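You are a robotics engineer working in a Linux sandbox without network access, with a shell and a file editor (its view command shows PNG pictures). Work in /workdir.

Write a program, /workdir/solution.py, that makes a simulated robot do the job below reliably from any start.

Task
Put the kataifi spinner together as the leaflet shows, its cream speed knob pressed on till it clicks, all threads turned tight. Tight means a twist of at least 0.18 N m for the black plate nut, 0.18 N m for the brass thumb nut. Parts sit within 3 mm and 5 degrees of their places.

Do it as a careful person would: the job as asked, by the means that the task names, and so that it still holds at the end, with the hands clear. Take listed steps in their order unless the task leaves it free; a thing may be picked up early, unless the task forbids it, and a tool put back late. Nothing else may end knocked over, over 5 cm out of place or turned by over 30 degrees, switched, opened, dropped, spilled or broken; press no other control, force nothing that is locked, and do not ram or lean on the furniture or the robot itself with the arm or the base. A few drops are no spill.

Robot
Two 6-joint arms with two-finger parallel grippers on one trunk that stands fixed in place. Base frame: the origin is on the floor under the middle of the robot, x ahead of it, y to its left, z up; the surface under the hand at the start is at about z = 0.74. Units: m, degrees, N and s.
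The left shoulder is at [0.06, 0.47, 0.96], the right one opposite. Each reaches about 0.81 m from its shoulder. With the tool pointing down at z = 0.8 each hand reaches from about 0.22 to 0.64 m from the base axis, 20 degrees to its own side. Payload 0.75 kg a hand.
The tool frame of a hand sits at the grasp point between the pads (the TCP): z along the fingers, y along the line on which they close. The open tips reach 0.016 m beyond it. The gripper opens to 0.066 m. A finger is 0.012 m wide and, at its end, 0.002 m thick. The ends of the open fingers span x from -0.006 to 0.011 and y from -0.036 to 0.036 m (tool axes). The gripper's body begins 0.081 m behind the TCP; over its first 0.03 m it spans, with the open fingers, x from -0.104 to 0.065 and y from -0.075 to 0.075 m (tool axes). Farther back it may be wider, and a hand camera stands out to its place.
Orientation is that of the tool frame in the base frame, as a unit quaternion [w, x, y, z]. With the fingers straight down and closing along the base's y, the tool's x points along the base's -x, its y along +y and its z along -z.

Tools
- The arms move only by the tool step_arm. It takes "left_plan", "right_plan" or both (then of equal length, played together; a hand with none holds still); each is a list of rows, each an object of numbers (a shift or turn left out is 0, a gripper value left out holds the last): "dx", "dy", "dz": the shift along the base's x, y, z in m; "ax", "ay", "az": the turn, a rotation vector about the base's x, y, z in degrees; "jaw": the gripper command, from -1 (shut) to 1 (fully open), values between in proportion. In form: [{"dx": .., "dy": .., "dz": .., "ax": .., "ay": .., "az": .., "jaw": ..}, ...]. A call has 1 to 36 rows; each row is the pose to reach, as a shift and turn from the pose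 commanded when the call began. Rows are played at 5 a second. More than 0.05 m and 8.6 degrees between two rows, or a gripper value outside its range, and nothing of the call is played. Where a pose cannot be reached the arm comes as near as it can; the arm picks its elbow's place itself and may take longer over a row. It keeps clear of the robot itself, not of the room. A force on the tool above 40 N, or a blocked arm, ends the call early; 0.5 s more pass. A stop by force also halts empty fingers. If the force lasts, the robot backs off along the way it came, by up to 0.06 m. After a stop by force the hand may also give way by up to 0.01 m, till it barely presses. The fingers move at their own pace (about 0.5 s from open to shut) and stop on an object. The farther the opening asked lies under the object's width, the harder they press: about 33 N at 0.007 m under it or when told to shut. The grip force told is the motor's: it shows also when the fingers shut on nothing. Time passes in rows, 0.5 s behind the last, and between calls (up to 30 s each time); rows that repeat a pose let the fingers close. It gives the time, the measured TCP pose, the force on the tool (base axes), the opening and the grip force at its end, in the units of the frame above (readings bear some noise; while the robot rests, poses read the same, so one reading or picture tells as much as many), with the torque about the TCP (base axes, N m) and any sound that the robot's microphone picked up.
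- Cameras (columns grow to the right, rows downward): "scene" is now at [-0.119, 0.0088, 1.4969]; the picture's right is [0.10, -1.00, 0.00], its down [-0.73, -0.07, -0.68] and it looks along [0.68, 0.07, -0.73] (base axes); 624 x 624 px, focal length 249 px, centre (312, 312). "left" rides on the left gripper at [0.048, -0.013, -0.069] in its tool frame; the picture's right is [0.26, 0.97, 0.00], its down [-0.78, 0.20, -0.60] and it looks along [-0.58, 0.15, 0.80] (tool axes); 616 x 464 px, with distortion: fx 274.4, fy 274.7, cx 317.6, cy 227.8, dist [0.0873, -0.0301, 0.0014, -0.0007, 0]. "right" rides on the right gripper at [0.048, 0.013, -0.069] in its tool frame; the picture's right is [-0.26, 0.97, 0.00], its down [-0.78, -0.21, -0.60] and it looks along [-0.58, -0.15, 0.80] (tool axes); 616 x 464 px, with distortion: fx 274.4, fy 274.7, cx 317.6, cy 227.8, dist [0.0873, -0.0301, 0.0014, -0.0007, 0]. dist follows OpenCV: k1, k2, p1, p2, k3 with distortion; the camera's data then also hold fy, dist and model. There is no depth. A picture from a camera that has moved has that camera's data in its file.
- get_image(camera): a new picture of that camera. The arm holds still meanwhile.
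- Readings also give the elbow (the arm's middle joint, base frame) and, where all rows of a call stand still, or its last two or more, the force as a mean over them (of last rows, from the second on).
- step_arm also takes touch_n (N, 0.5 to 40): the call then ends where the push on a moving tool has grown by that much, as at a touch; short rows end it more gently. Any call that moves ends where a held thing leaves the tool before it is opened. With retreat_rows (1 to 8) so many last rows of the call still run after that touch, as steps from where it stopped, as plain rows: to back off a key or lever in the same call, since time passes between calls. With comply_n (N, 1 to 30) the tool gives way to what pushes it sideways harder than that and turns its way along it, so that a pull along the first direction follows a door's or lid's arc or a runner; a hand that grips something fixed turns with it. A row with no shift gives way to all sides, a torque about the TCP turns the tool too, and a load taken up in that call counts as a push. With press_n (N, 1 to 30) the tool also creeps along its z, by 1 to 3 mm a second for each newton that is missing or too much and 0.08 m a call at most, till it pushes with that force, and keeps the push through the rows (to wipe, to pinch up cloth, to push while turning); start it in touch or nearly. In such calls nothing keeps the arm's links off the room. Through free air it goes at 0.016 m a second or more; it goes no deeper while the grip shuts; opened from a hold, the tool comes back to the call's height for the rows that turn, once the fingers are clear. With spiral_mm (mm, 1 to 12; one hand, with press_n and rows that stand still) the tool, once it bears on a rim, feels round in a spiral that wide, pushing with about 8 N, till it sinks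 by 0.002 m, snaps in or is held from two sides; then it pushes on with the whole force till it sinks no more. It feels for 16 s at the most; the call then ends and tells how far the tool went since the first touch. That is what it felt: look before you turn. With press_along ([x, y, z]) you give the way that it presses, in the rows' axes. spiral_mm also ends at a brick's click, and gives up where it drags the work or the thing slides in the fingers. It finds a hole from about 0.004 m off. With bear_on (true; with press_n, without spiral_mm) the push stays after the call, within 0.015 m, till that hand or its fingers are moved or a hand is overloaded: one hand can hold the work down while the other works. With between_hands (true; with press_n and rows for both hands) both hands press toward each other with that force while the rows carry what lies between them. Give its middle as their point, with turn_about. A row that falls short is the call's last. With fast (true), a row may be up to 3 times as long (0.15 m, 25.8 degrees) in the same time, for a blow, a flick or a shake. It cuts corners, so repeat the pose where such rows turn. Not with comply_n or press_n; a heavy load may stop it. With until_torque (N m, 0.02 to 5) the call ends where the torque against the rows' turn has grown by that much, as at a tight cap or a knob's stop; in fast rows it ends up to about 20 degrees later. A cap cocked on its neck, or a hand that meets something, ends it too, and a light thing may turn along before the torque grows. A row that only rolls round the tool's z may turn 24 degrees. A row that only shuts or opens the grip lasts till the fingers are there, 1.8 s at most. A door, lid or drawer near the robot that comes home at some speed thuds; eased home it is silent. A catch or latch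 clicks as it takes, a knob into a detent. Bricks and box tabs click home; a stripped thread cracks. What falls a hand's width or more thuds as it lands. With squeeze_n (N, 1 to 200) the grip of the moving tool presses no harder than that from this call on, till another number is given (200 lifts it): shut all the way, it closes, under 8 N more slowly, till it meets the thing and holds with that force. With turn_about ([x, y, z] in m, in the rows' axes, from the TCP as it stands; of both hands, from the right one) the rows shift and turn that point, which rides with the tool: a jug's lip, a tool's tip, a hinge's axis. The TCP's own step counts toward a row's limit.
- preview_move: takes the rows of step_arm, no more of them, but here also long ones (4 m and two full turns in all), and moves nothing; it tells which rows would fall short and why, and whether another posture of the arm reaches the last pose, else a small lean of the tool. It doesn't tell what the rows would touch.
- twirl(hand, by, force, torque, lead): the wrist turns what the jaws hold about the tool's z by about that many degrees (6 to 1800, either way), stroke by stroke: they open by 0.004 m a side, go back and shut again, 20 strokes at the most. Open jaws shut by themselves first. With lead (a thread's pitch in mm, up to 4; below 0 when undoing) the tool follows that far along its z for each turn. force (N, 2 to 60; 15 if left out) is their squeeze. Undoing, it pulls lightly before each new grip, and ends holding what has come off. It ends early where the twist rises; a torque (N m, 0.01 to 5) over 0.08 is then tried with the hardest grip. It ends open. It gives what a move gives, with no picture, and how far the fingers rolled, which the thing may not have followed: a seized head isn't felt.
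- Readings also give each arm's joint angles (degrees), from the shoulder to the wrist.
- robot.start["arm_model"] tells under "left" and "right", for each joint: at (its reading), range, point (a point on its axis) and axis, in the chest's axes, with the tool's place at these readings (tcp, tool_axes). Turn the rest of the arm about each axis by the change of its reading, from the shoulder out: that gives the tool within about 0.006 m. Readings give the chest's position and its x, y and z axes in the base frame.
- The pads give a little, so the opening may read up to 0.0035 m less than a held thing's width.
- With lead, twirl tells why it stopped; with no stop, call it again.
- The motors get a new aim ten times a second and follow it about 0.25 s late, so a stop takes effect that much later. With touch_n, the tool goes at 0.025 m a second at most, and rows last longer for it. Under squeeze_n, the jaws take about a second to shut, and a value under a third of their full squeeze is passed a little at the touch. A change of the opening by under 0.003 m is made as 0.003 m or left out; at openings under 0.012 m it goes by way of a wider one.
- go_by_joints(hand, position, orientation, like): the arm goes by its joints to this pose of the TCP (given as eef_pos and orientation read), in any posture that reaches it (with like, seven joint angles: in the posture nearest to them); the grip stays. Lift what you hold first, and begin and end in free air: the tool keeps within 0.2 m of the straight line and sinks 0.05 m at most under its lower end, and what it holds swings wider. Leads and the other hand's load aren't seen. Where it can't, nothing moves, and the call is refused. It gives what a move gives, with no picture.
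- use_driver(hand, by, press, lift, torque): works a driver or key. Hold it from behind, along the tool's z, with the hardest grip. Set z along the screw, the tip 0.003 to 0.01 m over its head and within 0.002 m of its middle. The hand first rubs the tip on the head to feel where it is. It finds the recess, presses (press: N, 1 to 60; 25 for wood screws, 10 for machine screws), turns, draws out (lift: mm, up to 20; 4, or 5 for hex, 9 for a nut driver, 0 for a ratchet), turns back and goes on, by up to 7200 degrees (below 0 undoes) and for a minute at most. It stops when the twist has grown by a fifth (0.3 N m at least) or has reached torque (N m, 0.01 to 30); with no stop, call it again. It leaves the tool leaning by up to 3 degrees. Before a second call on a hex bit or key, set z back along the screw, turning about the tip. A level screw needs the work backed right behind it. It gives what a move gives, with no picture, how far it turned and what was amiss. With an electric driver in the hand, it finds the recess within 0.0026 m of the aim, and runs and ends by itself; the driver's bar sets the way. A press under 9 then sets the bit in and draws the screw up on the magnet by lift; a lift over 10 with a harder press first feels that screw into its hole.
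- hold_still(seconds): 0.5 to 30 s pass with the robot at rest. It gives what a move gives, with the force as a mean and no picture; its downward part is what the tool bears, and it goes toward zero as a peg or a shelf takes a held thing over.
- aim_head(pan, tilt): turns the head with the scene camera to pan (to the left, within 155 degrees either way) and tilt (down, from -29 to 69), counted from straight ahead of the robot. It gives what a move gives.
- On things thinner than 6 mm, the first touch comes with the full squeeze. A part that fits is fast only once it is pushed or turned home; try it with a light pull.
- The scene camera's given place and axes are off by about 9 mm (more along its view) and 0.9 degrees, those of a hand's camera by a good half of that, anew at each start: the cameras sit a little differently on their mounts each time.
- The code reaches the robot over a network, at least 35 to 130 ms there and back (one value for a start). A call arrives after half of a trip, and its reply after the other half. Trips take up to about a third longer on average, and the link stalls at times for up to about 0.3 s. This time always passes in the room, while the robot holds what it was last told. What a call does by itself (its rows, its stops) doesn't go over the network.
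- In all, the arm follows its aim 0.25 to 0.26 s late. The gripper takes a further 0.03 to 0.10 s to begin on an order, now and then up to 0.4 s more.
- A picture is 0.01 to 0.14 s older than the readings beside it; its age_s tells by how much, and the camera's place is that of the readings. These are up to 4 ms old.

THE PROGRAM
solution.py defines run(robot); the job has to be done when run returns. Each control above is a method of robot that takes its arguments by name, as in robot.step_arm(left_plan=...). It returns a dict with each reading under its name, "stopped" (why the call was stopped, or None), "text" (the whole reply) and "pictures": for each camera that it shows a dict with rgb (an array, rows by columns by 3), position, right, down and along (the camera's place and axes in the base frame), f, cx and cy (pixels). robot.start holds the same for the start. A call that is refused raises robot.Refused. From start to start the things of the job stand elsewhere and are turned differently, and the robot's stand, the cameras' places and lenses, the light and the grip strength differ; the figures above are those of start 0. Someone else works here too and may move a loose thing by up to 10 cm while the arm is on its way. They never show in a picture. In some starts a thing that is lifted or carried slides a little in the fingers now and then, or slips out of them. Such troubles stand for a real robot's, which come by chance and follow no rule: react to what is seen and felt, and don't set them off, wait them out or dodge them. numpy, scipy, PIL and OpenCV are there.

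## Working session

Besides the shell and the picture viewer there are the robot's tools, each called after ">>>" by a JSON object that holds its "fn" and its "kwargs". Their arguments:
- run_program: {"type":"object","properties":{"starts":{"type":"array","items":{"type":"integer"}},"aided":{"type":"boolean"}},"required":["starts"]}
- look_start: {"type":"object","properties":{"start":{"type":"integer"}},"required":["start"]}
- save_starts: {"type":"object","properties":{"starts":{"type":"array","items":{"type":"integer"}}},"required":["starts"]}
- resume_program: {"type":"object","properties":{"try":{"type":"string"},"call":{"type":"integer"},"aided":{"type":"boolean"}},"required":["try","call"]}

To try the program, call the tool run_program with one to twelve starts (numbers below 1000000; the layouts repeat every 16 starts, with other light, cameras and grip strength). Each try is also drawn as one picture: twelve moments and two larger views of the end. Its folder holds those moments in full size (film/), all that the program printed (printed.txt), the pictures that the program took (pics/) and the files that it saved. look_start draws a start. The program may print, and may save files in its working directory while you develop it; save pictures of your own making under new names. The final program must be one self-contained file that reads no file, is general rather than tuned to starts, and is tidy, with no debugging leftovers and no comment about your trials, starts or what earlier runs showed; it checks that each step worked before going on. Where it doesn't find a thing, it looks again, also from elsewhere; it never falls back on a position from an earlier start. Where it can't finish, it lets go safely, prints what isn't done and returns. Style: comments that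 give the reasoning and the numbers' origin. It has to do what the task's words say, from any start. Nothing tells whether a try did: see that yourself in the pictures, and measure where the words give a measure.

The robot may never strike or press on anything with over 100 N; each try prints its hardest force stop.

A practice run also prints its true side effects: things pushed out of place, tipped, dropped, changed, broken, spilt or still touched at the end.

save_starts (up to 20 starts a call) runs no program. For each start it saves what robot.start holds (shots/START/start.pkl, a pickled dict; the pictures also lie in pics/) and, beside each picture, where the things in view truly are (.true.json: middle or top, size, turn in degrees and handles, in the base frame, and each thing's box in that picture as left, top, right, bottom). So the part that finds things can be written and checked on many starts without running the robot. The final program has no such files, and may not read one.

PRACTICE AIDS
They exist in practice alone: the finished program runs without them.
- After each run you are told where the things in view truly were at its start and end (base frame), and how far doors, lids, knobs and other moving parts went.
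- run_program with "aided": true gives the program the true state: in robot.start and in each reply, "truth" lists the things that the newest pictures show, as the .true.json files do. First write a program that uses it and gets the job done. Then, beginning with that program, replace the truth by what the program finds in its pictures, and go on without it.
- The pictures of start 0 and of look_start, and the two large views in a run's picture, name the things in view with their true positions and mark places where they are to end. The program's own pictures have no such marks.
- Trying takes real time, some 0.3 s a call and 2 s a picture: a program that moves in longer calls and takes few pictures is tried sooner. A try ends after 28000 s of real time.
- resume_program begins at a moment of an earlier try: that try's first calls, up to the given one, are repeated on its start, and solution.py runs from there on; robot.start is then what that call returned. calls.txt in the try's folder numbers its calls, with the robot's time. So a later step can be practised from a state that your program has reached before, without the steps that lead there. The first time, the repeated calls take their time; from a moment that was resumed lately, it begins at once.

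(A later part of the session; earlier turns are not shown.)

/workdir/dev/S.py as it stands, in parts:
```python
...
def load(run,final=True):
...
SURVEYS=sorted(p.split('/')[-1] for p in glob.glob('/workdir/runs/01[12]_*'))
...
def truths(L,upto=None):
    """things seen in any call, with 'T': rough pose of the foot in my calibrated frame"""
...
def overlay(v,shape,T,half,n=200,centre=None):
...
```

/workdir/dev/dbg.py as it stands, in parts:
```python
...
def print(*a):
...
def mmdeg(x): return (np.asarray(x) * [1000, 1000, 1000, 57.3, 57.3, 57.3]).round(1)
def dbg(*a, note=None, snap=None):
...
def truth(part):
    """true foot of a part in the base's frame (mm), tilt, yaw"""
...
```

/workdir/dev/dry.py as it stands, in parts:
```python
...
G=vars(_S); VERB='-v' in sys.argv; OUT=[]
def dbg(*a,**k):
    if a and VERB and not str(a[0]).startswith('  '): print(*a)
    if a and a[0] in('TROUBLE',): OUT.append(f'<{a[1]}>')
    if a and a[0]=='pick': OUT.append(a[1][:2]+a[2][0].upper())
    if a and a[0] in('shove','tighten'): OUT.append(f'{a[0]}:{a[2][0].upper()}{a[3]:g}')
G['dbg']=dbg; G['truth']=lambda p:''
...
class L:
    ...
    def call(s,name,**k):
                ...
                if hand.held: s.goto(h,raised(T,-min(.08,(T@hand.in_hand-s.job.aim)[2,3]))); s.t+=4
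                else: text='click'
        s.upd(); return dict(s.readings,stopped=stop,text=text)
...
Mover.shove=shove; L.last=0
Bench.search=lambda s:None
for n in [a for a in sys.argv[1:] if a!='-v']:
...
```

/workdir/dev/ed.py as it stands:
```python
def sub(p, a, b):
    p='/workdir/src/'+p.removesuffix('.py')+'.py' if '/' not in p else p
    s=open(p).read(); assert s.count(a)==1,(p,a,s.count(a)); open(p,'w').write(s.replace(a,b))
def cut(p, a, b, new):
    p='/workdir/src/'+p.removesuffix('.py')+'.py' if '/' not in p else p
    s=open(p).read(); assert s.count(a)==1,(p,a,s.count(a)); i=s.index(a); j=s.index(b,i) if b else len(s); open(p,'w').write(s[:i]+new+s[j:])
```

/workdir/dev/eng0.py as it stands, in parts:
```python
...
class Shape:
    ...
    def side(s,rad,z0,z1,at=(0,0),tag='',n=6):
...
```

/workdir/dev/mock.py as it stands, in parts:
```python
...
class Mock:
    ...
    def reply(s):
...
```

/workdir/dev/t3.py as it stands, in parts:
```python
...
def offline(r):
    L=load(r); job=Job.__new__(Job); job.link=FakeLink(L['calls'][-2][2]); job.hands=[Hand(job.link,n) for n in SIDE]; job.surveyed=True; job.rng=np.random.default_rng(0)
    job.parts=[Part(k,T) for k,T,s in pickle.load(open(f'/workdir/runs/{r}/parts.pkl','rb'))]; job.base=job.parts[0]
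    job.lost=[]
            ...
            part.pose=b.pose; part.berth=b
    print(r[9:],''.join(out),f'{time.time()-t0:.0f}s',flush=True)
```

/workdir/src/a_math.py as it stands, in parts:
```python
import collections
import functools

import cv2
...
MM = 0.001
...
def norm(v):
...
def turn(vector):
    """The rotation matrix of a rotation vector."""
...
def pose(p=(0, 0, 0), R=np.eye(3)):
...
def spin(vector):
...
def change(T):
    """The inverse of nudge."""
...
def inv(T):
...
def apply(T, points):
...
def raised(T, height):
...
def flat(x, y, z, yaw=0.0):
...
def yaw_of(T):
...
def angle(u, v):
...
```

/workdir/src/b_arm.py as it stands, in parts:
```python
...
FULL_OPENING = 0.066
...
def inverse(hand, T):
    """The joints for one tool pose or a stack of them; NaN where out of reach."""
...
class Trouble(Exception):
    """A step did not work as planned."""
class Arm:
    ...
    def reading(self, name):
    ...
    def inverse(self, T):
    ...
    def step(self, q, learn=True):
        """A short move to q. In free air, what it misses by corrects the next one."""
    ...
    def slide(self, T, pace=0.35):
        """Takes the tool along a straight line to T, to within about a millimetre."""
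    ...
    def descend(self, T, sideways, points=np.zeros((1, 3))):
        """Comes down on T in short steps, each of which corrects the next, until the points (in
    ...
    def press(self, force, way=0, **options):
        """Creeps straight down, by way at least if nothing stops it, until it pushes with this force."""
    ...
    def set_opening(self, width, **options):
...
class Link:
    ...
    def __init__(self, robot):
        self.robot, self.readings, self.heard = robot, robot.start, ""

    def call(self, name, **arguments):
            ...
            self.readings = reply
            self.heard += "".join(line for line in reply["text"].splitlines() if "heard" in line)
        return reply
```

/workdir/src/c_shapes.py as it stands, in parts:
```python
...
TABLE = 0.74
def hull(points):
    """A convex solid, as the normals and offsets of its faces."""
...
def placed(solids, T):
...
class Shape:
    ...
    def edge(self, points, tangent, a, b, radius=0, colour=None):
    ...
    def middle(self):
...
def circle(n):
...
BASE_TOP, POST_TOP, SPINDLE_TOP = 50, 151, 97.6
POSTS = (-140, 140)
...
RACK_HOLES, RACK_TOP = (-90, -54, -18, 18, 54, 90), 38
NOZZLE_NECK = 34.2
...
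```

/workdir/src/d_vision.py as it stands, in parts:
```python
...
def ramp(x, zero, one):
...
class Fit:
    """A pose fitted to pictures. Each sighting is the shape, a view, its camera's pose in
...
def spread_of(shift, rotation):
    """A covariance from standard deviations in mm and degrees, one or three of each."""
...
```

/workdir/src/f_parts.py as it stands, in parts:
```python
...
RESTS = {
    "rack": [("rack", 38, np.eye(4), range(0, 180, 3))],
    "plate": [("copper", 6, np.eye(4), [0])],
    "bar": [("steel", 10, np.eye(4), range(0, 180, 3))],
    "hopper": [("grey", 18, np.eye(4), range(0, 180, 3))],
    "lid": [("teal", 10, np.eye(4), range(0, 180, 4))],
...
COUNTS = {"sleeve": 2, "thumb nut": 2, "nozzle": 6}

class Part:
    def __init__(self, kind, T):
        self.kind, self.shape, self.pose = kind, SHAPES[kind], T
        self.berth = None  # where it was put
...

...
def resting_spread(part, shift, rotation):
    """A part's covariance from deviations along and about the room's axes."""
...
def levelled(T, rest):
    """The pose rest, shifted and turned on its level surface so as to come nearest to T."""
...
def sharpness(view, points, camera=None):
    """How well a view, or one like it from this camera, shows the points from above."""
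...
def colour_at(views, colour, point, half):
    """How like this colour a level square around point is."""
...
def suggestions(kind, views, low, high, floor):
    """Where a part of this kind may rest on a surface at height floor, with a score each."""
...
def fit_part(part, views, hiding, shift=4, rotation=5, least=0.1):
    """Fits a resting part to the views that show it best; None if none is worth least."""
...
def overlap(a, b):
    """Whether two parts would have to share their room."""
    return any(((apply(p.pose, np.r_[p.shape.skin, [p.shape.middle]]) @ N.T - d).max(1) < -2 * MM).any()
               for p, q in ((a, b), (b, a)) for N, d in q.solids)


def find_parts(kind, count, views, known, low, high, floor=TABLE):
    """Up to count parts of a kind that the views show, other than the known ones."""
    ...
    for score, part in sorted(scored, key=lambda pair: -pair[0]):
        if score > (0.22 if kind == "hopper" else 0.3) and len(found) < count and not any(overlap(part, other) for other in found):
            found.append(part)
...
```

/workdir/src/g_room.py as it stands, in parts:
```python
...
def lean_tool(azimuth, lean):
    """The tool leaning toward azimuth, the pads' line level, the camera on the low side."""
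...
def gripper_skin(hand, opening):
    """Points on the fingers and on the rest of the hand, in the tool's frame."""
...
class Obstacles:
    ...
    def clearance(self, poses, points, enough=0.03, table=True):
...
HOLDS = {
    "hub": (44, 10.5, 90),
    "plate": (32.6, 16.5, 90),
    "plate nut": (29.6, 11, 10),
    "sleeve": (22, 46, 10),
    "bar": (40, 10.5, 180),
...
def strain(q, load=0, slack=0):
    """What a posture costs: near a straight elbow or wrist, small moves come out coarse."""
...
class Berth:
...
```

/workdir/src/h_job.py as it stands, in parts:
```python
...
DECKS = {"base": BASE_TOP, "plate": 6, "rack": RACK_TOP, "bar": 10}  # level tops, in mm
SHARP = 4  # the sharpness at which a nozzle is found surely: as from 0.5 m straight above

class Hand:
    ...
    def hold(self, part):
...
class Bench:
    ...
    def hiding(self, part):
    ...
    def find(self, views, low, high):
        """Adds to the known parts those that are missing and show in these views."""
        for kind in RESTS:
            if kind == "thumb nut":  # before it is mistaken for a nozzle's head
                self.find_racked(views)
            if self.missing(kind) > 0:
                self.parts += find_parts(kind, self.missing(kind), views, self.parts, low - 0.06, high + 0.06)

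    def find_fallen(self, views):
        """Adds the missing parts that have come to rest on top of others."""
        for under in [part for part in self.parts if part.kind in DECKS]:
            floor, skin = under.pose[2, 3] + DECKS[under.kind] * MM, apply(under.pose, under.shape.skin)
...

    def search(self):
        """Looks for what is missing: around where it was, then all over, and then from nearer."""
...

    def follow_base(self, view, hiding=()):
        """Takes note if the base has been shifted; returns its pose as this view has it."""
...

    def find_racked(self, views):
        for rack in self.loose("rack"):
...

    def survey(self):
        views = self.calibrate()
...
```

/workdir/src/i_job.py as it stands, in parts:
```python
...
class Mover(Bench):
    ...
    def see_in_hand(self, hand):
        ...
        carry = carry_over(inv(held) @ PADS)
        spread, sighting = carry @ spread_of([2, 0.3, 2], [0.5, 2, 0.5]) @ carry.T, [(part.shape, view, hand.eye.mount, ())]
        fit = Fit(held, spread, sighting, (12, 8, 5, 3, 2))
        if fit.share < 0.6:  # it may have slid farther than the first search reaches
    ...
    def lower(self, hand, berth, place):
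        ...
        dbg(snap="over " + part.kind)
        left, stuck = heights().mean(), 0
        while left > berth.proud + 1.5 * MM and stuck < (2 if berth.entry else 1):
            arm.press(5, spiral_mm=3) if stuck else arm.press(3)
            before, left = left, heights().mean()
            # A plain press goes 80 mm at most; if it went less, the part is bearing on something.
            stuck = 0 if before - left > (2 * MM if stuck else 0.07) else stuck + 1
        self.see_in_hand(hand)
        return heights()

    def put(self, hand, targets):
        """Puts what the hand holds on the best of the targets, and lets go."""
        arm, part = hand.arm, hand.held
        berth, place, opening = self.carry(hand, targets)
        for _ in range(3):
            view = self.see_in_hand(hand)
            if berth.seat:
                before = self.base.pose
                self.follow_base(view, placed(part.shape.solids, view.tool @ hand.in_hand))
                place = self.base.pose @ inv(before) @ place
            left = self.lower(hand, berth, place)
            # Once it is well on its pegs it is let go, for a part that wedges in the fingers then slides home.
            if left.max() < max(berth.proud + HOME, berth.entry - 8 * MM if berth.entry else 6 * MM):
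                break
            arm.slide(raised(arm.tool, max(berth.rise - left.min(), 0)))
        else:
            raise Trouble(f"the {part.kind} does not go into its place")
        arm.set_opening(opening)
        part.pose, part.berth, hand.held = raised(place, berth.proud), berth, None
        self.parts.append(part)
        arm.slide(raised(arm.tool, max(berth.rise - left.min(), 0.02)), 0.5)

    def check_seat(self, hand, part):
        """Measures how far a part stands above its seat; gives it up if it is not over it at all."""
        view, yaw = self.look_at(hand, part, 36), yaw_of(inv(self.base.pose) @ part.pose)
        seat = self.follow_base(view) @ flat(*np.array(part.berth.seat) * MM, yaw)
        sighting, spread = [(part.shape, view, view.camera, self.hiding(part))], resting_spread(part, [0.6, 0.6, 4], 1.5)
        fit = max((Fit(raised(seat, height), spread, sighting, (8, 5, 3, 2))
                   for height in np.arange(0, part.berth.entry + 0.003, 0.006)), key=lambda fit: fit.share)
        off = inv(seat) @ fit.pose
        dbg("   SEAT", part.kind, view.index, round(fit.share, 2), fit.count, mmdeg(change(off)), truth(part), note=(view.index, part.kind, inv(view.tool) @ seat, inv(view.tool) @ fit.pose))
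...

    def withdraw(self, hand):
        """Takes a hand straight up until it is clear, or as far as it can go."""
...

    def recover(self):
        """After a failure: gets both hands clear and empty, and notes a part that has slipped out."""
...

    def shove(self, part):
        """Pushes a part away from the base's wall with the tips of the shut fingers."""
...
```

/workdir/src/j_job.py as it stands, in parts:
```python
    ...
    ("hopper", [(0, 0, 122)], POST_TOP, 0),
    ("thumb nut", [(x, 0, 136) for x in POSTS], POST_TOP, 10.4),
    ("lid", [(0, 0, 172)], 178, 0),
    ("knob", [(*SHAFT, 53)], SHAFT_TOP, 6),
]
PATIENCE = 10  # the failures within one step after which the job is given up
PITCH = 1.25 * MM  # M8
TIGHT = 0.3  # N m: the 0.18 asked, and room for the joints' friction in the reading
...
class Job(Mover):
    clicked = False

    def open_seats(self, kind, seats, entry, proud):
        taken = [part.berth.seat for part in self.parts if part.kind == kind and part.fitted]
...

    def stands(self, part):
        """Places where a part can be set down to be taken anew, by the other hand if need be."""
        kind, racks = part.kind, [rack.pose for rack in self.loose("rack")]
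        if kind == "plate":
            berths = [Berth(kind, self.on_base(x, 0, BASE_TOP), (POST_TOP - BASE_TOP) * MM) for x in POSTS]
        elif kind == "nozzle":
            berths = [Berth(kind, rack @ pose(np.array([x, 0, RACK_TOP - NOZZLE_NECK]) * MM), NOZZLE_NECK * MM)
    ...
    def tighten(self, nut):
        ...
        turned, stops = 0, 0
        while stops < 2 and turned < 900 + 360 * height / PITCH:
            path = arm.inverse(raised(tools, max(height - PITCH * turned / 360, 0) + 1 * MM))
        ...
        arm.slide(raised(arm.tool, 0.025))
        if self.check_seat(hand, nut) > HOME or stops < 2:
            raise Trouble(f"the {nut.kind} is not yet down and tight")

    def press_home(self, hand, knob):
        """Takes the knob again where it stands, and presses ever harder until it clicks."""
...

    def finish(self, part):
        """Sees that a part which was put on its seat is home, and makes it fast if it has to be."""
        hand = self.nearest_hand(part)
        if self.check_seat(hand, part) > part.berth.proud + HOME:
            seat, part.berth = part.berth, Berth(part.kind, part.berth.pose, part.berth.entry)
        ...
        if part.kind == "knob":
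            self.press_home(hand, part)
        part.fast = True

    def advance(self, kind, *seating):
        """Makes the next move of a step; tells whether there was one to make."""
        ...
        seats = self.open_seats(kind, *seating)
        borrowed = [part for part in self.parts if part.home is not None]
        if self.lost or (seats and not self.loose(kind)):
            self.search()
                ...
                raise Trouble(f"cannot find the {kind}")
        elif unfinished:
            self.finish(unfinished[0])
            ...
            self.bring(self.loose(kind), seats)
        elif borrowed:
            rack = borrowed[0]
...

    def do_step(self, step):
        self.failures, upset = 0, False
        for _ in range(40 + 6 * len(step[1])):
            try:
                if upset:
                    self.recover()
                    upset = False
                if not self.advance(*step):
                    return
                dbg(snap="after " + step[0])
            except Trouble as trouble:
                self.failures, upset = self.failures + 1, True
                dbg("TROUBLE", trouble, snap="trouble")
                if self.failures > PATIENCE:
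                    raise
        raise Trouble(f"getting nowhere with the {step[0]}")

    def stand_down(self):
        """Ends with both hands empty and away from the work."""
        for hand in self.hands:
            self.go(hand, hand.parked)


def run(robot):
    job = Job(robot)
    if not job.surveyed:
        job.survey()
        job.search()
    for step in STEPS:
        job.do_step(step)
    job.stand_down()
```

```bash
cd /workdir/dev; cat > e1.py <<'EOF'
from ed import *
sub('b_arm','self.heard = robot, robot.start, ""','self.heard = robot, robot.start, []')
sub('b_arm','''            self.heard += "".join(line for line in reply["text"].splitlines() if "heard" in line)
''','''            self.heard += str(reply.get("heard", "")).replace(",", " ").split()
''')
# ---- in hand
sub('i_job','''        spread, sighting = carry @ spread_of([2, 0.3, 2], [0.5, 2, 0.5]) @ carry.T, [(part.shape, view, hand.eye.mount, ())]
''','''        spread = carry @ spread_of([2, 0.3, 2], [0.5, 2, 0.5]) @ carry.T
        if HOLDS[part.kind][2] == 90:  # a round part can also roll between them, which shows by its square hole
            spread += spread_of(0, [0, 0, 3])
        sighting = [(part.shape, view, hand.eye.mount, placed(self.base.solids, inv(view.tool)))]
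''')
cut('i_job','''        left, stuck = heights().mean(), 0
''','''    def check_seat''','''        left, stuck = heights().mean(), 0
        # The heights are good to 2 mm, and feeling round with a part that is home would drag the base along.
        while left > berth.proud + (3.5 if stuck else 1.5) * MM and stuck < (2 if berth.entry else 1):
            arm.press(5, spiral_mm=3) if stuck else arm.press(3, left - berth.proud)
            before, left = left, heights().mean()
            # A plain press goes 80 mm at most; if it went less, the part is bearing on something.
            stuck = 0 if before - left > (2 * MM if stuck else 0.07) else stuck + 1
        self.see_in_hand(hand)
        return heights()

    def put(self, hand, targets):
        """Puts what the hand holds on the best of the targets, and lets go."""
        arm, part = hand.arm, hand.held
        berth, place, opening = self.carry(hand, targets)
        for _ in range(3):
            view = self.see_in_hand(hand)
            if berth.seat:
                before = self.base.pose
                self.follow_base(view, placed(part.shape.solids, view.tool @ hand.in_hand))
                place = self.base.pose @ inv(before) @ place
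            left = self.lower(hand, berth, place)
            # Once it is well on its pegs it is let go, for a part that wedges in the fingers then slides home.
            if left.max() < max(berth.proud + 4 * MM, berth.entry - 8 * MM if berth.entry else 6 * MM):
                break
            arm.slide(raised(arm.tool, max(berth.rise - left.min(), 0)))
        else:
            raise Trouble(f"the {part.kind} does not go into its place")
        twist = yaw_of(inv(place) @ arm.tool @ hand.in_hand)
        if HOLDS[part.kind][2] == 90 and berth.seat and 2 < abs(twist) < 8:  # a square hole has 5 degrees of play
            dbg("   untwist", twist)
            arm.slide(place @ spin(-twist * Z) @ inv(place) @ arm.tool)
            arm.press(3)
        arm.set_opening(opening)
        hand.hold(None)
        part.pose, part.berth = raised(place, berth.proud), berth
        self.parts.append(part)
        arm.slide(raised(arm.tool, max(berth.rise - left.min(), 0.02)), 0.5)

''')
cut('i_job','''    def check_seat''','''    def withdraw''','''    def is_down(self, hand, part, most):
        """Whether a part stands at most so high above its seat; gives it up if it is not over it at all."""
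        yaw, heights = yaw_of(inv(self.base.pose) @ part.pose), []
        for slant in (36, 22, 48):  # bad news is checked from elsewhere
            view = self.look_at(hand, part, slant)
            seat = self.follow_base(view) @ flat(*np.array(part.berth.seat) * MM, yaw)
            sighting, spread = [(part.shape, view, view.camera, self.hiding(part))], resting_spread(part, [0.6, 0.6, 4], 1.5)
            fit = max((Fit(raised(seat, height), spread, sighting, (8, 5, 3, 2))
                       for height in np.arange(0, part.berth.entry + 0.003, 0.006)), key=lambda fit: fit.share)
            off = inv(seat) @ fit.pose
            dbg("   SEAT", part.kind, view.index, round(fit.share, 2), fit.count, mmdeg(change(off)), truth(part), note=(view.index, part.kind, inv(view.tool) @ seat, inv(view.tool) @ fit.pose))
            if fit.share > 0.35 and norm(off[:2, 3]) < 3 * MM:
                heights.append(max(off[2, 3], 0))
                part.pose = self.on_base(*part.berth.seat) @ flat(0, 0, np.median(heights), yaw)
                if np.median(heights) < most and angle(off[:3, 2], Z) < 4:
                    return True
        if not heights:
            self.lose(part)
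            raise Trouble(f"the {part.kind} is not on its seat")
        return False

''')
cut('i_job','''    def recover(self):''','''    def shove''','''    def let_go(self, hand):
        """The last resort for a part that can be taken nowhere: lowers it until it bears, and opens."""
        arm = hand.arm
        for _ in range(5):
            height = arm.tool[2, 3]
            arm.press(3, 0.08)
            if height - arm.tool[2, 3] < 0.06:
                break
        arm.set_opening(min(arm.opening + 8 * MM, FULL_OPENING))

    def recover(self):
        """After a failure: gets both hands clear and empty, and notes a part that has slipped out."""
        for hand in self.hands:
            arm = hand.arm
            if hand.held and hand.source is None:
                self.let_go(hand)
            if hand.held and not gripping(arm, hand.held.kind):
                dbg("   SLIPPED", hand.held.kind, arm.opening, arm.tool[:3, 3])
                self.lost.append(arm.tool[:2, 3])
                hand.hold(None)
            if not hand.held and arm.reading("grip_force") > 5:
                arm.set_opening(min(arm.opening + 8 * MM, FULL_OPENING))
            if np.abs(arm.joints - hand.parked)[:3].max() > 5:
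                self.withdraw(hand)
            if hand.held:
                part, source, hand.source = hand.held, hand.source, None
                self.see_in_hand(hand)
                spots = self.clear_spots(part, range(0, 360, 30), 0.03)
                spots = spots[np.argsort(norm(spots[:, :3, 3] - arm.tool[:3, 3]))[:60]]
                self.put(hand, [source] + [Berth(part.kind, T, 0) for T in spots])

''')
# ---- job
sub('j_job','POST_TOP, 10.4)','POST_TOP, 7)')
sub('j_job','SHAFT_TOP, 6)','SHAFT_TOP, 2)')
sub('j_job','''    clicked = False

''','')
sub('j_job','''    def stands(self, part):
''','''    def bridges(self):
        """Poses in which the plate lies across the gap between the base and the rack."""
        piers = [part for part in self.parts if part.kind in ("base", "rack") or (part.kind == "nozzle" and part.pose[2, 2] > 0.7)]
        points = np.concatenate([apply(part.pose, part.shape.skin) for part in piers])
        for offset in [(x, y) for x in (-0.135, -0.15) for y in (-0.06, -0.03, 0, 0.03, 0.06)]:
            centre = self.base.pose[:2, 3] + offset
            N, d = hull(points[norm(points[:, :2] - centre) < 0.1])
            N, d = N[N[:, 2] > 0.1], d[N[:, 2] > 0.1]
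            # It rests on the face of their hull that lies under its middle, if that is so for 12 mm around.
            heights = (d - (centre + 0.012 * circle(8)[:, :2]) @ N[:, :2].T) / N[:, 2]
            k = heights.mean(0).argmin()
            if angle(N[k], Z) < 9 and (heights[:, k] - heights.min(1)).max() < 0.5 * MM:
                T = pose([*centre, heights[:, k].mean()], turn(np.degrees(np.cross(Z, N[k]))))
                yield from (T @ spin(yaw * Z) for yaw in (0, 30, 60))

    def stands(self, part):
''')
sub('j_job','''        if kind == "plate":
            berths = [Berth(kind, self.on_base(x, 0, BASE_TOP), (POST_TOP - BASE_TOP) * MM) for x in POSTS]
''','''        if kind == "plate":
            berths = [Berth(kind, T, 0) for T in self.bridges()]
''')
sub('j_job','turned < 900 + 360 * height / PITCH:','turned < 3200:  # 7 mm of thread are 2000 degrees')
sub('j_job','''        if self.check_seat(hand, nut) > HOME or stops < 2:''','''        if not self.is_down(hand, nut, HOME) or stops < 2:''')
cut('j_job','    def press_home(self','    def finish','''    def press_home(self, knob):
        """Presses on the knob's top with the tips of the shut fingers, ever harder until it clicks."""
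        tips, body = gripper_skin("left", 0)
        tools = np.array([pose(R=lean_tool(azimuth, lean)) for lean in range(-40, 41, 5) for azimuth in range(0, 360, 15)])
        # The tips touch with their middle, or, if they lean, with their lower edge.
        touch = np.array([[2.8 - 4.9 * np.sign(tool[2, 0].round(3)), 0, 16] for tool in tools]) * MM
        tools[:, :3, 3] = knob.top - np.einsum("kij,kj->ki", tools[:, :3, :3], touch)
        room = self.obstacles(without=knob).clearance(tools, np.r_[tips, body], 0.015)
        costs = np.where(room > 6 * MM, 3 * ramp(room, 0.015, 0.006) + 10 * (1 + tools[:, 2, 2]), np.inf)
        costs = np.array([costs + strain(hand.arm.inverse(np.array([raised(tools, 0.03), tools]))).max(0) for hand in self.hands])
        if costs.min() == np.inf:
            raise Trouble("cannot get at the knob")
        hand, tool = self.hands[costs.argmin() // len(tools)], tools[costs.argmin() % len(tools)]
        arm = hand.arm
        dbg("press_home", hand.name, round(costs.min(), 1), "lean", round(angle(tool[:3, 2], -Z)), arm.inverse(tool).round())
        arm.set_opening(0) if self.is_clear(hand) else None
        self.travel(hand, arm.inverse(raised(tool, 0.03)))
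        arm.set_opening(0)
        arm.descend(raised(tool, 3 * MM), 1.5 * MM)
        for force in (8, 16, 23, 30, 30):  # push fits take 6 to 30 N
            if not self.clicked():
                arm.press(force, 0.012)
                dbg("      press", force, mmdeg(change(inv(tool) @ arm.tool)), arm.reading("force"))
        arm.slide(raised(tool, 0.03))
        if not self.is_down(hand, knob, HOME) or not self.clicked():
            raise Trouble("the knob has not clicked home")

    def clicked(self):
        return "snap" in self.link.heard or "click" in self.link.heard

''')
sub('j_job','''        if self.check_seat(hand, part) > part.berth.proud + HOME:''','''        if not self.is_down(hand, part, part.berth.proud + HOME):''')
sub('j_job','self.press_home(hand, part)','self.press_home(part)')
cut('j_job','    def advance(self','''        elif unfinished:''','''    def find_seated(self, seats):
        """Looks whether a missing part has slipped out of the fingers onto one of its seats."""
        for berth in seats:
            part = Part(berth.kind, berth.pose)
            if self.missing(part.kind) > 0:
                part.berth = berth
                self.parts.append(part)
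                with contextlib.suppress(Trouble):
                    self.is_down(self.nearest_hand(part), part, berth.entry)
        self.lost = []

    def advance(self, kind, *seating):
        """Makes the next move of a step; tells whether there was one to make."""
        unfinished = [part for part in self.parts if part.kind == kind and part.fitted and not part.fast]
        seats = self.open_seats(kind, *seating)
        borrowed = [part for part in self.parts if part.home is not None]
        if self.lost:
            self.search()
        elif seats and not self.loose(kind) and not unfinished:
            self.find_seated(seats)
            self.search(everywhere=True)
            if self.missing(kind) == len(seats):
                self.failures += 3
                raise Trouble(f"cannot find the {kind}")
''')
sub('a_math','import collections\n','import collections\nimport contextlib\n')
cut('j_job','    def do_step(self',None,'''    def do_step(self, step):
        self.failures, self.link.heard, upset = 0, [], False
        for _ in range(40 + 6 * len(step[1])):
            try:
                if upset:
                    self.recover()
                    upset = False
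                if not self.advance(*step):
                    return
                dbg(snap="after " + step[0])
            except MISHAPS as trouble:
                self.failures, upset = self.failures + 1, True
                dbg("TROUBLE", trouble, "" if isinstance(trouble, Trouble) else _tb.format_exc(), snap="trouble")
                if self.failures > PATIENCE:
                    raise
        raise Trouble(f"getting nowhere with the {step[0]}")

    def stand_down(self):
        """Ends with both hands empty and away from the work, and the rack in its place."""
        for _ in range(3):
            with contextlib.suppress(*MISHAPS):
                self.recover()
                while self.put_back():
                    pass
                for hand in self.hands:
                    self.go(hand, hand.parked)
                return


def run(robot):
    job, steps = Job(robot), list(STEPS)
    try:
        if not job.surveyed:
            job.survey()
            job.search(everywhere=True)
        while steps:
            job.do_step(steps[0])
            steps.pop(0)
        print("Done: the spinner is put together.")
    except MISHAPS as trouble:
        print(f"Not done: {', '.join(step[0] for step in steps)} ({trouble}).")
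    if job.surveyed:
        job.stand_down()
''')
cut('j_job','''        elif borrowed:''','''    def do_step''','''        else:
            return self.put_back()
        return True

''')
sub('j_job','''        borrowed = [part for part in self.parts if part.home is not None]
''','')
sub('j_job','''    def find_seated(self''','''    def put_back(self):
        """Takes the rack back if it was moved out of the way; tells whether it was."""
        for rack in self.loose("rack"):
            if rack.home is not None:
                if norm((rack.pose - rack.home)[:3, 3]) > 0.02 or abs(yaw_of(inv(rack.home) @ rack.pose)) > 10:
                    self.bring([rack], [Berth(rack.kind, rack.home, 0)])
                    self.inspect(self.nearest_hand(rack), rack)
                    return True
                rack.home = None
        return False

    def find_seated(self''')
sub('j_job','''                while self.put_back():
                    pass
''','''                self.put_back()
''')
sub('j_job','''PITCH = 1.25''','''MISHAPS = (Trouble, ValueError)  # the latter from a fit that has nothing to go by
PITCH = 1.25''')
# ---- search
cut('h_job','    def search(self','    def follow_base','''    def search(self, everywhere=False):
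        """Looks for what is missing: around where it was, and if need be all over, at last from nearer."""
        low, high = self.table()
        areas = [(np.clip(p - 0.14, low, high - 0.1), np.clip(p + 0.14, low + 0.1, high), 2 * SHARP) for p in self.lost]
        for low, high, sharp in areas + [(low, high, SHARP)] + [(low, high, 2 * SHARP)] * everywhere:
            if any(self.missing(kind) > 0 for kind in RESTS):
                dbg("search", [kind for kind in RESTS if self.missing(kind) > 0], low, high, sharp)
                views = []
                self.scan(views, low, high, sharp)
                if views:
                    self.recheck(views)
                    self.find(views, low, high)
                    self.find_fallen(views)
        self.lost = []

''')
EOF
python e1.py; cd ..; python - <<'EOF'
import json,glob
for n in (8,12,14):
    t=json.load(open(glob.glob(f'/workdir/shots/{n}/pics/*scene.true.json')[0]))
    t=t if isinstance(t,list) else t.get('things',t)
    print(n,[(o['name'],o['centre'],o.get('yaw'),o['foot_top_z']) for o in t if 'rack' in o['name'] or ('nozzle' in o['name'] and o['foot_top_z'][1]>.77)])
EOF
```

```text
8 [('brass nozzle', [0.298, 0.131, 0.768], -175.0, [0.744, 0.792])]
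12 [('brass nozzle', [0.327, -0.219, 0.768], -86.0, [0.744, 0.792])]
14 [('brass nozzle', [0.363, 0.146, 0.768], 75.0, [0.744, 0.792])]
```

```bash
cd /workdir/dev; cat > e1.py <<'EOF'
from ed import *
cut('h_job','    def find_racked(self','    def survey','''    def find_racked(self, views, places):
        """Adds the nozzles that hang by their heads at these places on the rack."""
        for rack in self.loose("rack"):
            parts = [Part("nozzle", rack.pose @ pose(np.array([x, y, RACK_TOP - NOZZLE_NECK]) * MM)) for x, y in places]
            brass = np.array([colour_at(views, "brass", part.top - 3 * MM * Z, 6 * MM) for part in parts])
            for part in [parts[k] for k in np.argsort(-brass) if brass[k] > 0.4]:
                if self.missing("nozzle") > 0 and not any(overlap(part, other) for other in self.loose("nozzle")):
                    fit = fit_part(part, views, self.hiding(part), 2)
                    dbg("   racked", part.middle, fit and (round(fit.share, 2), fit.total, mmdeg(change(inv(part.pose) @ fit.pose))))
                    if fit and fit.share > 0.4:
                        part.pose = levelled(fit.pose, part.pose)
                        self.parts.append(part)

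''')
cut('h_job','''        for kind in RESTS:
            if kind == "thumb nut"''','    def find_fallen','''        for kind in RESTS:
            if kind == "thumb nut":  # before a nozzle's head is mistaken for one
                self.find_racked(views, [(x, 0) for x in RACK_HOLES])
            if self.missing(kind) > 0:
                self.parts += find_parts(kind, self.missing(kind), views, self.parts, low - 0.06, high + 0.06)
        if self.missing("nozzle") > 0:
            self.find_racked(views, RACK_RIM)

''')
sub('h_job','''SHARP = 4 ''','''# A nozzle can also hang on the rack's edge, with its shank against the side.
RACK_RIM = [(x, y) for x in range(-114, 115, 3) for y in (-28, 28)] + [(x, y) for x in (-119, 119) for y in range(-24, 25, 3)]
SHARP = 4 ''')
EOF
python e1.py; cat > t10.py <<'EOF'
"""offline Bench.find on the survey views of logged runs"""
from S import *
import S as _S
for r in sys.argv[1:]:
    L=load(r); n=len(L['views'])
    if L.get('snaps'): 
        txt=open(f'/workdir/runs/{r}/dbg.txt').read(); n=min(n,24)
    t=truths(L,L['views'][min(n,len(L['views'])-1)]['call']); V=[L['view'](i) for i in range(4,min(n,21))]
    base=L['snaps'][0][2]['parts'][0]['pose'] if L.get('snaps') else L['base']
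    job=Job.__new__(Job); job.base=Part('base',base); job.parts=[job.base]; t0=time.time(); job.find(V,*job.table())
    def err(p):
        e=[norm((o['p']-p.middle)[:2]) for o in t if o['kind']==p.kind]; return min(e)*1000 if e else -1
    print(r,'missing',[k for k in RESTS if job.missing(k)],'bad',[(p.kind,round(err(p))) for p in job.parts if err(p)>9],f'{time.time()-t0:.0f}s',flush=True)
EOF
export OMP_NUM_THREADS=1; cd ../runs; (python ../dev/t10.py 022_start12 011_start0 011_start10 011_start5 012_start17 012_start18 012_start19 012_start20 > /tmp/a.txt 2>&1 &  python ../dev/t10.py 012_start22 012_start23 012_start24 012_start25 012_start27 012_start28 012_start29 012_start31 > /tmp/b.txt 2>&1; wait); cat /tmp/a.txt /tmp/b.txt
```

```text
   racked [ 0.33 -0.22  0.77] (0.52, 114, array([-0.2,  1.3,  0.3,  0. , -0.1,  0. ]))
   racked [ 0.33 -0.22  0.77] (0.67, 108, array([-0.4, -2.1,  0.5,  0.1, -0. ,  0.1]))
   racked [ 0.34 -0.22  0.77] (0.26, 101, array([-0.9,  0.6, -0. , -0. ,  0. ,  0. ]))
022_start12 missing ['plate nut', 'sleeve', 'nozzle'] bad [] 10s
011_start0 missing [] bad [] 10s
   racked [ 0.36 -0.03  0.77] (0.1, 84, array([ 0.1, -0. , -0. , -0. ,  0. ,  0. ]))
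011_start10 missing ['nozzle'] bad [] 9s
011_start5 missing [] bad [('thumb nut', 89)] 9s
012_start17 missing ['nozzle'] bad [('thumb nut', 65)] 10s
012_start18 missing ['thumb nut'] bad [] 9s
012_start19 missing [] bad [('thumb nut', 170)] 9s
012_start20 missing ['thumb nut'] bad [] 10s
012_start22 missing [] bad [] 9s
012_start23 missing [] bad [] 9s
   racked [0.3  0.13 0.77] (0.74, 97, array([ 0.9,  0.4, -0.2, -0.2, -0. ,  0. ]))
012_start24 missing [] bad [] 9s
012_start25 missing [] bad [] 9s
012_start27 missing [] bad [] 9s
   racked [ 0.34 -0.22  0.77] (0.75, 106, array([-0.2,  1.5,  0.2, -0. , -0.1,  0. ]))
   racked [ 0.37 -0.11  0.77] (0.05, 110, array([ 0.4,  0.5, -0. , -0. ,  0. ,  0. ]))
   racked [ 0.37 -0.11  0.77] (0.06, 112, array([ 0.2, -0. , -0. , -0. , -0. ,  0. ]))
   racked [ 0.37 -0.11  0.77] (0.09, 115, array([ 2. , -1.2, -0.1, -0. ,  0. , -0. ]))
   racked [ 0.37 -0.1   0.77] (0.05, 110, array([-0.8,  0.7, -0. , -0. , -0. ,  0. ]))
   racked [ 0.34 -0.22  0.77] (0.24, 78, array([-0., -0.,  0., -0., -0.,  0.]))
   racked [ 0.37 -0.11  0.77] (0.09, 116, array([ 0.8, -1.4, -0.1,  0. , -0. ,  0. ]))
   racked [ 0.37 -0.13  0.77] (0.05, 115, array([-0.1,  0.3,  0.1,  0. , -0. ,  0. ]))
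012_start28 missing ['nozzle'] bad [] 10s
012_start29 missing [] bad [('thumb nut', 55)] 10s
012_start31 missing [] bad [('thumb nut', 214)] 9s
```

```bash
cd /workdir/dev; export OMP_NUM_THREADS=1; cat > t.py <<'EOF'
from S import *
import S as _S
ims=[]
for r in ('022_start12','012_start28','012_start24'):
    L=load(r); V=[L['view'](i) for i in range(4,min(len(L['views']),24))]
    t=truths(L,L['views'][min(23,len(L['views'])-1)]['call'])
    base=L['snaps'][0][2]['parts'][0]['pose'] if L.get('snaps') else L['base']
    b=base[:2,3]; rack=find_parts('rack',1,V,[Part('base',base)],b-[.29,.66],b+[.3,.66])[0]
    for o in t:
        if o['kind']=='nozzle' and o['foot_top_z'][1]>.77:
            print(r,len(L['views']),apply(inv(rack.pose),o['p'])*1000,o.get('tilt'),o['size'], rack.score)
            vs=sorted(V,key=lambda v:-sharpness(v,o['p'][None])[0])[:3]
            for v in vs:
                im=overlay(v,rack.shape,inv(v.camera)@rack.pose,.06,260,apply(inv(rack.pose),o['p'])); ims.append(im)
cv2.imwrite('v/a.png',np.vstack([np.hstack(ims[i:i+3]) for i in range(0,len(ims),3)])[...,::-1])
EOF
python t.py
```

```text
022_start12 94 [-120.12    7.27   29.62] 1 [0.014, 0.014, 0.048] (np.float64(0.675180971622467), 0.8915929203539823)
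012_start28 21 [-120.33    7.79   28.31] 1 [0.014, 0.014, 0.048] (np.float64(0.623872697353363), 0.8940092165898618)
012_start24 20 [56.48 28.44 27.93] 2 [0.014, 0.014, 0.048] (np.float64(0.5298591256141663), 0.850632911392405)
```

View /workdir/dev/v/a.png

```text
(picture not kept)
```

```bash
cd /workdir/dev; export OMP_NUM_THREADS=1; python - <<'EOF'
from ed import *
sub('f_parts','''    """Whether two parts would have to share their room."""
''','''    """Whether two parts would have to share their room."""
    if a.kind == b.kind and norm(a.middle - b.middle) < 7 * MM:
        return True
''')
sub('h_job','for y in (-28, 28)] + [(x, y) for x in (-119, 119)','for y in (-28.5, 28.5)] + [(x, y) for x in (-120, 120)')
EOF
cat > t10.py <<'EOF'
"""offline Bench.find on the survey views of logged runs"""
from S import *
import S as _S, os, re
_S.QUIET=True
for r in sys.argv[1:]:
    L=load(r); n=len(L['views'])
    if L.get('snaps'):
        txt=open(f'/workdir/runs/{r}/dbg.txt').read(); n=int(re.search(r'confirm (\d+)',txt)[1]); old=[(p['kind'],p['pose']) for p in L['snaps'][0][2]['parts']]; base=old[0][1]
    else: n=min(n,21 if r!='011_start0' else 20); old=[(k,T) for k,T,s in pickle.load(open(f'/workdir/runs/{r}/parts.pkl','rb'))]; base=L['base']
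    V=[L['view'](i) for i in range(4,n)]
    job=Job.__new__(Job); job.base=Part('base',base); job.parts=[job.base]; t0=time.time(); job.find(V,*job.table())
    old=[Part(k,T) for k,T in old]
    def d(p,Q): return min([norm(p.middle-q.middle) for q in Q if q.kind==p.kind]+[9])
    print(r,n,'missing',[k for k in RESTS if job.missing(k)],'new',[(p.kind,p.middle) for p in job.parts if d(p,old)>.005],'gone',[(p.kind,p.middle) for p in old if d(p,job.parts)>.005],flush=True)
EOF
cd ../runs; (python ../dev/t10.py 022_start12 022_start5 011_start0 011_start10 011_start5 012_start17 012_start18 012_start19 012_start20 > /tmp/a.txt 2>&1 &  python ../dev/t10.py 022_start7 012_start22 012_start23 012_start24 012_start25 012_start27 012_start28 012_start29 012_start31 > /tmp/b.txt 2>&1; wait); cat /tmp/a.txt /tmp/b.txt
```

```text
022_start12 70 missing [] new [('hub', array([0.39, 0.16, 0.75])), ('nozzle', array([ 0.33, -0.22,  0.77]))] gone []
022_start5 45 missing [] new [('hub', array([0.3 , 0.18, 0.75]))] gone []
011_start0 20 missing [] new [] gone []
011_start10 20 missing ['nozzle'] new [('hopper', array([ 0.59, -0.3 ,  0.77]))] gone [('hopper', array([ 0.59, -0.3 ,  0.77])), ('nozzle', array([0.38, 0.19, 0.75]))]
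011_start5 20 missing [] new [] gone []
012_start17 20 missing ['nozzle'] new [] gone [('nozzle', array([0.31, 0.29, 0.75])), ('nozzle', array([ 0.45, -0.55,  0.75]))]
012_start18 20 missing ['thumb nut'] new [] gone [('thumb nut', array([ 0.44, -0.53,  0.75]))]
012_start19 20 missing [] new [('hopper', array([ 0.61, -0.4 ,  0.77]))] gone [('hopper', array([ 0.61, -0.39,  0.77]))]
012_start20 21 missing ['thumb nut'] new [] gone [('thumb nut', array([ 0.35, -0.48,  0.75]))]
022_start7 30 missing [] new [('hub', array([0.37, 0.13, 0.75]))] gone []
012_start22 20 missing [] new [] gone []
012_start23 20 missing [] new [] gone []
012_start24 20 missing [] new [('nozzle', array([0.3 , 0.13, 0.77]))] gone [('nozzle', array([ 0.45, -0.55,  0.75]))]
012_start25 21 missing [] new [] gone []
012_start27 20 missing [] new [] gone []
012_start28 21 missing ['nozzle'] new [('nozzle', array([ 0.33, -0.22,  0.77]))] gone [('nozzle', array([0.3 , 0.19, 0.75])), ('nozzle', array([ 0.45, -0.75,  0.75]))]
012_start29 21 missing [] new [('hopper', array([ 0.49, -0.37,  0.77]))] gone [('hopper', array([ 0.49, -0.36,  0.77]))]
012_start31 20 missing [] new [] gone []
```

```bash
cd /workdir/dev; export OMP_NUM_THREADS=1; cat > t.py <<'EOF'
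from S import *
ims=[]
for r,k,p in (('011_start10','nozzle',(.38,.19)),('012_start17','nozzle',(.31,.29)),('012_start18','thumb nut',(.44,-.53)),('012_start20','thumb nut',(.35,-.48)),('012_start28','nozzle',(.3,.19))):
    L=load(r); V=[L['view'](i) for i in range(4,min(len(L['views']),21))]
    P=pickle.load(open(f'/workdir/runs/{r}/parts.pkl','rb')); parts=[Part(a,T) for a,T,s in P]
    i=int(np.argmin([norm(q.middle[:2]-p)+(q.kind!=k) for q in parts])); me=parts[i]; hid=[s for q in parts if q is not me for s in q.solids]
    f=fit_part(me,V,hid); print(r,k,'old',np.round(P[i][2],2),'now',round(f.share,2),f.total, [round(s,2) for s,q in suggestions(k,V,np.array(p)-.1,np.array(p)+.1,TABLE) if norm(q.middle-me.middle)<.02])
    v=max(V,key=lambda v:sharpness(v,me.middle[None])[0]); ims.append(overlay(v,me.shape,inv(v.camera)@f.pose,.04,160))
cv2.imwrite('v/a.png',np.hstack(ims)[...,::-1])
EOF
python t.py
```

```text
011_start10 nozzle old [0.48 0.61] now 0.66 162 [np.float64(0.49)]
012_start17 nozzle old [0.5  0.45] now 0.61 147 [np.float64(0.49)]
012_start18 thumb nut old [0.5 0.5] now 0.39 31 [np.float64(0.49)]
012_start20 thumb nut old [0.66 0.35] now 1.0 31 [np.float64(0.65)]
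012_start28 nozzle old [0.5  0.62] now 0.61 97 [np.float64(0.5)]
```

View /workdir/dev/v/a.png

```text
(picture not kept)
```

```bash
cd /workdir/dev; export OMP_NUM_THREADS=1; cat > t.py <<'EOF'
from S import *
import S as _S, re
src=open('/workdir/src/f_parts.py').read(); src=src[src.index('def find_parts'):].replace('(0.22 if kind == "hopper" else 0.3)','0.12'); exec(src,vars(_S))
for r in (SURVEYS+['022_start12','022_start5','022_start7','022_start0'])[int(sys.argv[1])::2]:
    L=load(r); n=min(len(L['views']),24 if r[1]=='2' else 21 if r!='011_start0' else 20); V=[L['view'](i) for i in range(4,n)]
    b=L['base'][:2,3]; known=[Part('base',L['base'])]; out=[]
    for k in RESTS:
        n=COUNTS.get(k,1); F=_S.find_parts(k,n+1,V,known,b-[.34,.64],b+[.26,.64]); known+=[p for p in F[:n] if p.score[0]*p.score[1]>.22]
        s=[round(p.score[0]*p.score[1]*100) for p in F]+[0]*7
        if s[n-1]<42 or s[n]>0: out.append(f'{k} {s[max(n-2,0):n]}|{s[n]}'+(f'{F[n].middle[:2]}' if s[n]>20 else ''))
    print(r[2:],'; '.join(out),flush=True)
EOF
(python t.py 0 > /tmp/a.txt 2>&1 & python t.py 1 > /tmp/b.txt 2>&1; wait); cat /tmp/a.txt /tmp/b.txt
```

```text
1_start0 hub [66]|15; sleeve [67, 58]|21[ 0.7  -0.11]; thumb nut [65, 62]|15; nozzle [45, 42]|16
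1_start5 bar [63]|16; lid [73]|13; hub [76]|14; knob [60]|19; sleeve [71, 54]|36[0.21 0.25]; nozzle [43, 39]|0
2_start18 bar [75]|12; lid [88]|12; sleeve [66, 65]|26[ 0.2  -0.21]; thumb nut [70, 18]|17; nozzle [34, 34]|0
2_start20 bar [83]|14; lid [72]|14; hub [61]|22[ 0.44 -0.6 ]; knob [62]|13; sleeve [61, 60]|30[0.52 0.54]; thumb nut [56, 17]|0; nozzle [39, 37]|0
2_start23 bar [57]|13; lid [81]|13; hub [63]|13; knob [69]|12; sleeve [64, 57]|24[ 0.45 -0.68]; thumb nut [56, 53]|17; nozzle [44, 42]|15
2_start25 lid [83]|16; hub [54]|13; sleeve [67, 58]|18; nozzle [44, 40]|14
2_start28 bar [60]|14; hub [56]|13; knob [73]|25[0.57 0.38]; sleeve [53, 33]|27[0.69 0.16]; thumb nut [66, 53]|16; nozzle [30, 16]|0
2_start31 bar [71]|13; lid [76]|13; hub [69]|15; knob [72]|13; sleeve [63, 54]|18; thumb nut [64, 58]|16; nozzle [51, 37]|12
2_start5 bar [70]|12; lid [75]|12; plate nut [0]|0; knob [59]|13; sleeve [23, 21]|20; nozzle [31, 31]|0
2_start0 lid [81]|14; plate nut [84]|13; knob [77]|13; sleeve [75, 61]|17; nozzle [41, 40]|0
1_start10 plate nut [81]|13; knob [60]|21[0.39 0.28]; sleeve [66, 63]|28[ 0.39 -0.6 ]; thumb nut [61, 58]|21[ 0.43 -0.64]; nozzle [30, 30]|0
2_start17 bar [63]|12; knob [68]|15; sleeve [68, 66]|25[ 0.7  -0.02]; thumb nut [55, 52]|24[ 0.44 -0.53]; nozzle [22, 19]|15
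2_start19 bar [63]|15; lid [79]|13; hub [78]|14; knob [71]|15; sleeve [69, 63]|23[ 0.69 -0.15]; nozzle [50, 36]|19
2_start22 bar [74]|14; hub [70]|13; sleeve [71, 62]|20; thumb nut [61, 53]|25[ 0.44 -0.78]; nozzle [39, 35]|14
2_start24 bar [77]|13; lid [85]|17; hub [79]|13; sleeve [68, 67]|25[ 0.39 -0.5 ]; thumb nut [60, 52]|19; nozzle [40, 16]|14
2_start27 lid [72]|13; hub [69]|13; sleeve [62, 54]|32[0.26 0.48]; thumb nut [58, 46]|16; nozzle [35, 32]|13
2_start29 bar [66]|12; lid [79]|15; sleeve [65, 61]|25[0.66 0.1 ]; thumb nut [71, 47]|14
2_start12 hub [49]|14; plate nut [15]|0; knob [68]|19; sleeve [19, 17]|17; thumb nut [60, 58]|16; nozzle [0, 0]|0
2_start7 hopper [39]|0; hub [61]|17; knob [66]|13; sleeve [24, 18]|17; thumb nut [62, 58]|18; nozzle [45, 38]|14
```

```bash
cd /workdir/dev; export OMP_NUM_THREADS=1; python - <<'EOF'
from ed import *
sub('f_parts','''        if score > (0.22 if kind == "hopper" else 0.3) and''','''        if score > SURE.get(kind, 0.3) and''')
sub('f_parts','''

class Part:''','''# The score that a find needs: pale and thin things score low, and much else is as grey as a sleeve.
SURE = {"hopper": 0.22, "nozzle": 0.24, "sleeve": 0.4}


class Part:''')
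sub('/workdir/dev/dry.py',"else: text='click'","else: s.heard=['snap']")
sub('/workdir/dev/dry.py',"Bench.search=lambda s:None","Bench.search=lambda s,**k:None; G['_tb']=traceback")
sub('/workdir/dev/dry.py',"OUT.append(f'<{a[1]}>')","OUT.append(f'<{a[1]} {a[2][-400:]}>')")
sub('/workdir/dev/dry.py',"    if a and a[0] in('shove'","    if a and a[0]=='press_home': OUT.append(f'press:{a[1]}{a[2]}/{a[4]}')\n    if a and a[0] in('shove'")
EOF
cat > t.py <<'EOF'
from S import *
import S as _S
_S.QUIET=True
for r in SURVEYS[int(sys.argv[1])::2]:
    L=load(r); V=[L['view'](i) for i in range(4,min(len(L['views']),21 if r!='011_start0' else 20))]
    old=pickle.load(open(f'/workdir/runs/{r}/parts.pkl','rb'))
    job=Job.__new__(Job); job.base=Part('base',L['base']); job.parts=[job.base]; job.find(V,*job.table())
    new=[(p.kind,p.pose,0) for p in job.parts]
    if r=='012_start20': new+=[o for o in old if o[0]=='thumb nut' and o[1][1,3]<-.45]
    if r=='012_start17': new+=[o for o in old if o[0]=='nozzle' and norm(Part(*o[:2]).middle[:2]-[.31,.29])<.02 and job.missing('nozzle')]
    print(r,[k for k in RESTS if job.missing(k)],len(new))
    pickle.dump(new,open(f'/workdir/runs/{r}/parts.pkl','wb'))
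EOF
(python t.py 0 > /tmp/a.txt 2>&1 & python t.py 1 > /tmp/b.txt 2>&1; wait); cat /tmp/a.txt /tmp/b.txt | tr '\n' ';'; (python dry.py 0 2 4 6 8 10 12 14 > /tmp/a.txt 2>&1 & python dry.py 1 3 5 7 9 11 13 > /tmp/b.txt 2>&1; wait); cat /tmp/a.txt /tmp/b.txt
```

```text
011_start0 [] 19;011_start5 [] 19;012_start18 ['thumb nut'] 18;012_start20 ['thumb nut'] 19;012_start23 [] 19;012_start25 [] 19;012_start28 ['sleeve'] 18;012_start31 [] 19;011_start10 [] 19;012_start17 ['nozzle'] 18;012_start19 [] 19;012_start22 [] 19;012_start24 [] 19;012_start27 [] 19;012_start29 [] 19;0 0 huL | plL | plL tighten:L140 | slL slL | baR baL | noL noL noL noL raL noL noL raL | hoR hoL | thR tighten:R100 thR thL tighten:L240 | liR liL | knR press:right0.6/15 | sim 1259 cpu 27
2 5 huL | plL | plL tighten:R120 | slL slL slR | hoR baR | noL noR noL raL noL noR shove:R0.03 noL raL | hoR | thR tighten:R240 thR thL tighten:L240 | liR | knR knL press:left5.0/40 | sim 1336 cpu 49
4 18 huL | plL | plL tighten:L240 | slL slL | hoR baR baL | noL noR noL noL raL noL noL raL | hoR hoL | thR thL tighten:L240 | liR liL | knR press:right0.6/20 | sim 1226 cpu 36
6 20 huL | plL | plL tighten:L110 | slL slL | baR | noL noR noR noR raL noL noL raL | hoR | thR tighten:R130 thR thL tighten:L210 | liR liL | knR press:right0.6/15 | sim 1226 cpu 19
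8 23 huR | plL plR | plL tighten:R240 | slL slL slR | hoR noR shove:R0.03 baR | noR noL noR raL noR noR shove:L0.03 noR noR raL | hoR | thR tighten:R240 thR tighten:L100 | liR | knR press:right0.6/15 | sim 1415 cpu 48
10 25 huL | plL | plL tighten:L140 | slL slL | hoR baR baL | noL noL noL noL noL raL noL raL | hoR hoL | thR tighten:R90 thR thL tighten:L240 | liR liL | knR press:right0.6/20 | sim 1299 cpu 19
12 28 huL huR | plL plR | plL plR tighten:R160 | slL | baR | noR noL noR noR raL noR noR raL | hoR | thR tighten:R240 thR thL tighten:L80 | liR | knR press:right0.6/15 | sim 1272 cpu 35
14 31 huL | plL | plL tighten:R80 | slL slL slR | baR | noR noR noL noL noR raL noL raL | hoR | thR tighten:R130 thR thL tighten:L130 | liR | knR knL press:left5.7/40 | sim 1257 cpu 21
1 10 huL | plL | plL tighten:L90 | slL slL slR | baR | noR noL noL noL noR raL noL raL | hoR hoL | thR tighten:R190 thR thL tighten:L240 | liR | knR press:right0.6/15 | sim 1228 cpu 25
3 17 huL | plL | plL tighten:L160 | slL slL | baR baL | noL noL noL noL raL noL raL | hoR hoL | thR tighten:R90 thR thL tighten:L240 | liR liL | knR press:right0.6/20 | sim 1205 cpu 24
5 19 huR | plL plR | plR tighten:R150 | slL slL slR | baR | noL noL noR noR noR raL noR raL | hoR | thR tighten:R240 thR thL tighten:L100 | liR | knR press:right0.6/15 | sim 1269 cpu 32
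7 22 huL huR | plL plR | plL plR tighten:R240 | slL slR | baR | noL noR noR noL raR noR noR raR | hoR | thR tighten:R240 thR tighten:L80 | liR | knR press:right0.6/15 | sim 1265 cpu 46
9 24 huL | plL | plL tighten:L140 | slL slL | hoR thR shove:R0.03 baR baL | noL noL noL noL noL noL raL noL raL | hoR hoL | thR tighten:R100 thR thL tighten:L240 | liR liL | knR press:right0.6/15 | sim 1435 cpu 35
11 27 huR | plL plR | plL tighten:R160 | slL slL slR | baR | noR noR noL raL noR noR noR raL | hoR | thR tighten:R240 thR thL tighten:L90 | liR | knR press:right0.6/15 | sim 1258 cpu 36
13 29 huL | plL | plL tighten:R170 | slL slL slR | baR | noL noL noL noL raL noR noR raL | hoR | thR tighten:R240 thR thL tighten:L240 | liR | knR press:right0.6/15 | sim 1221 cpu 26
```

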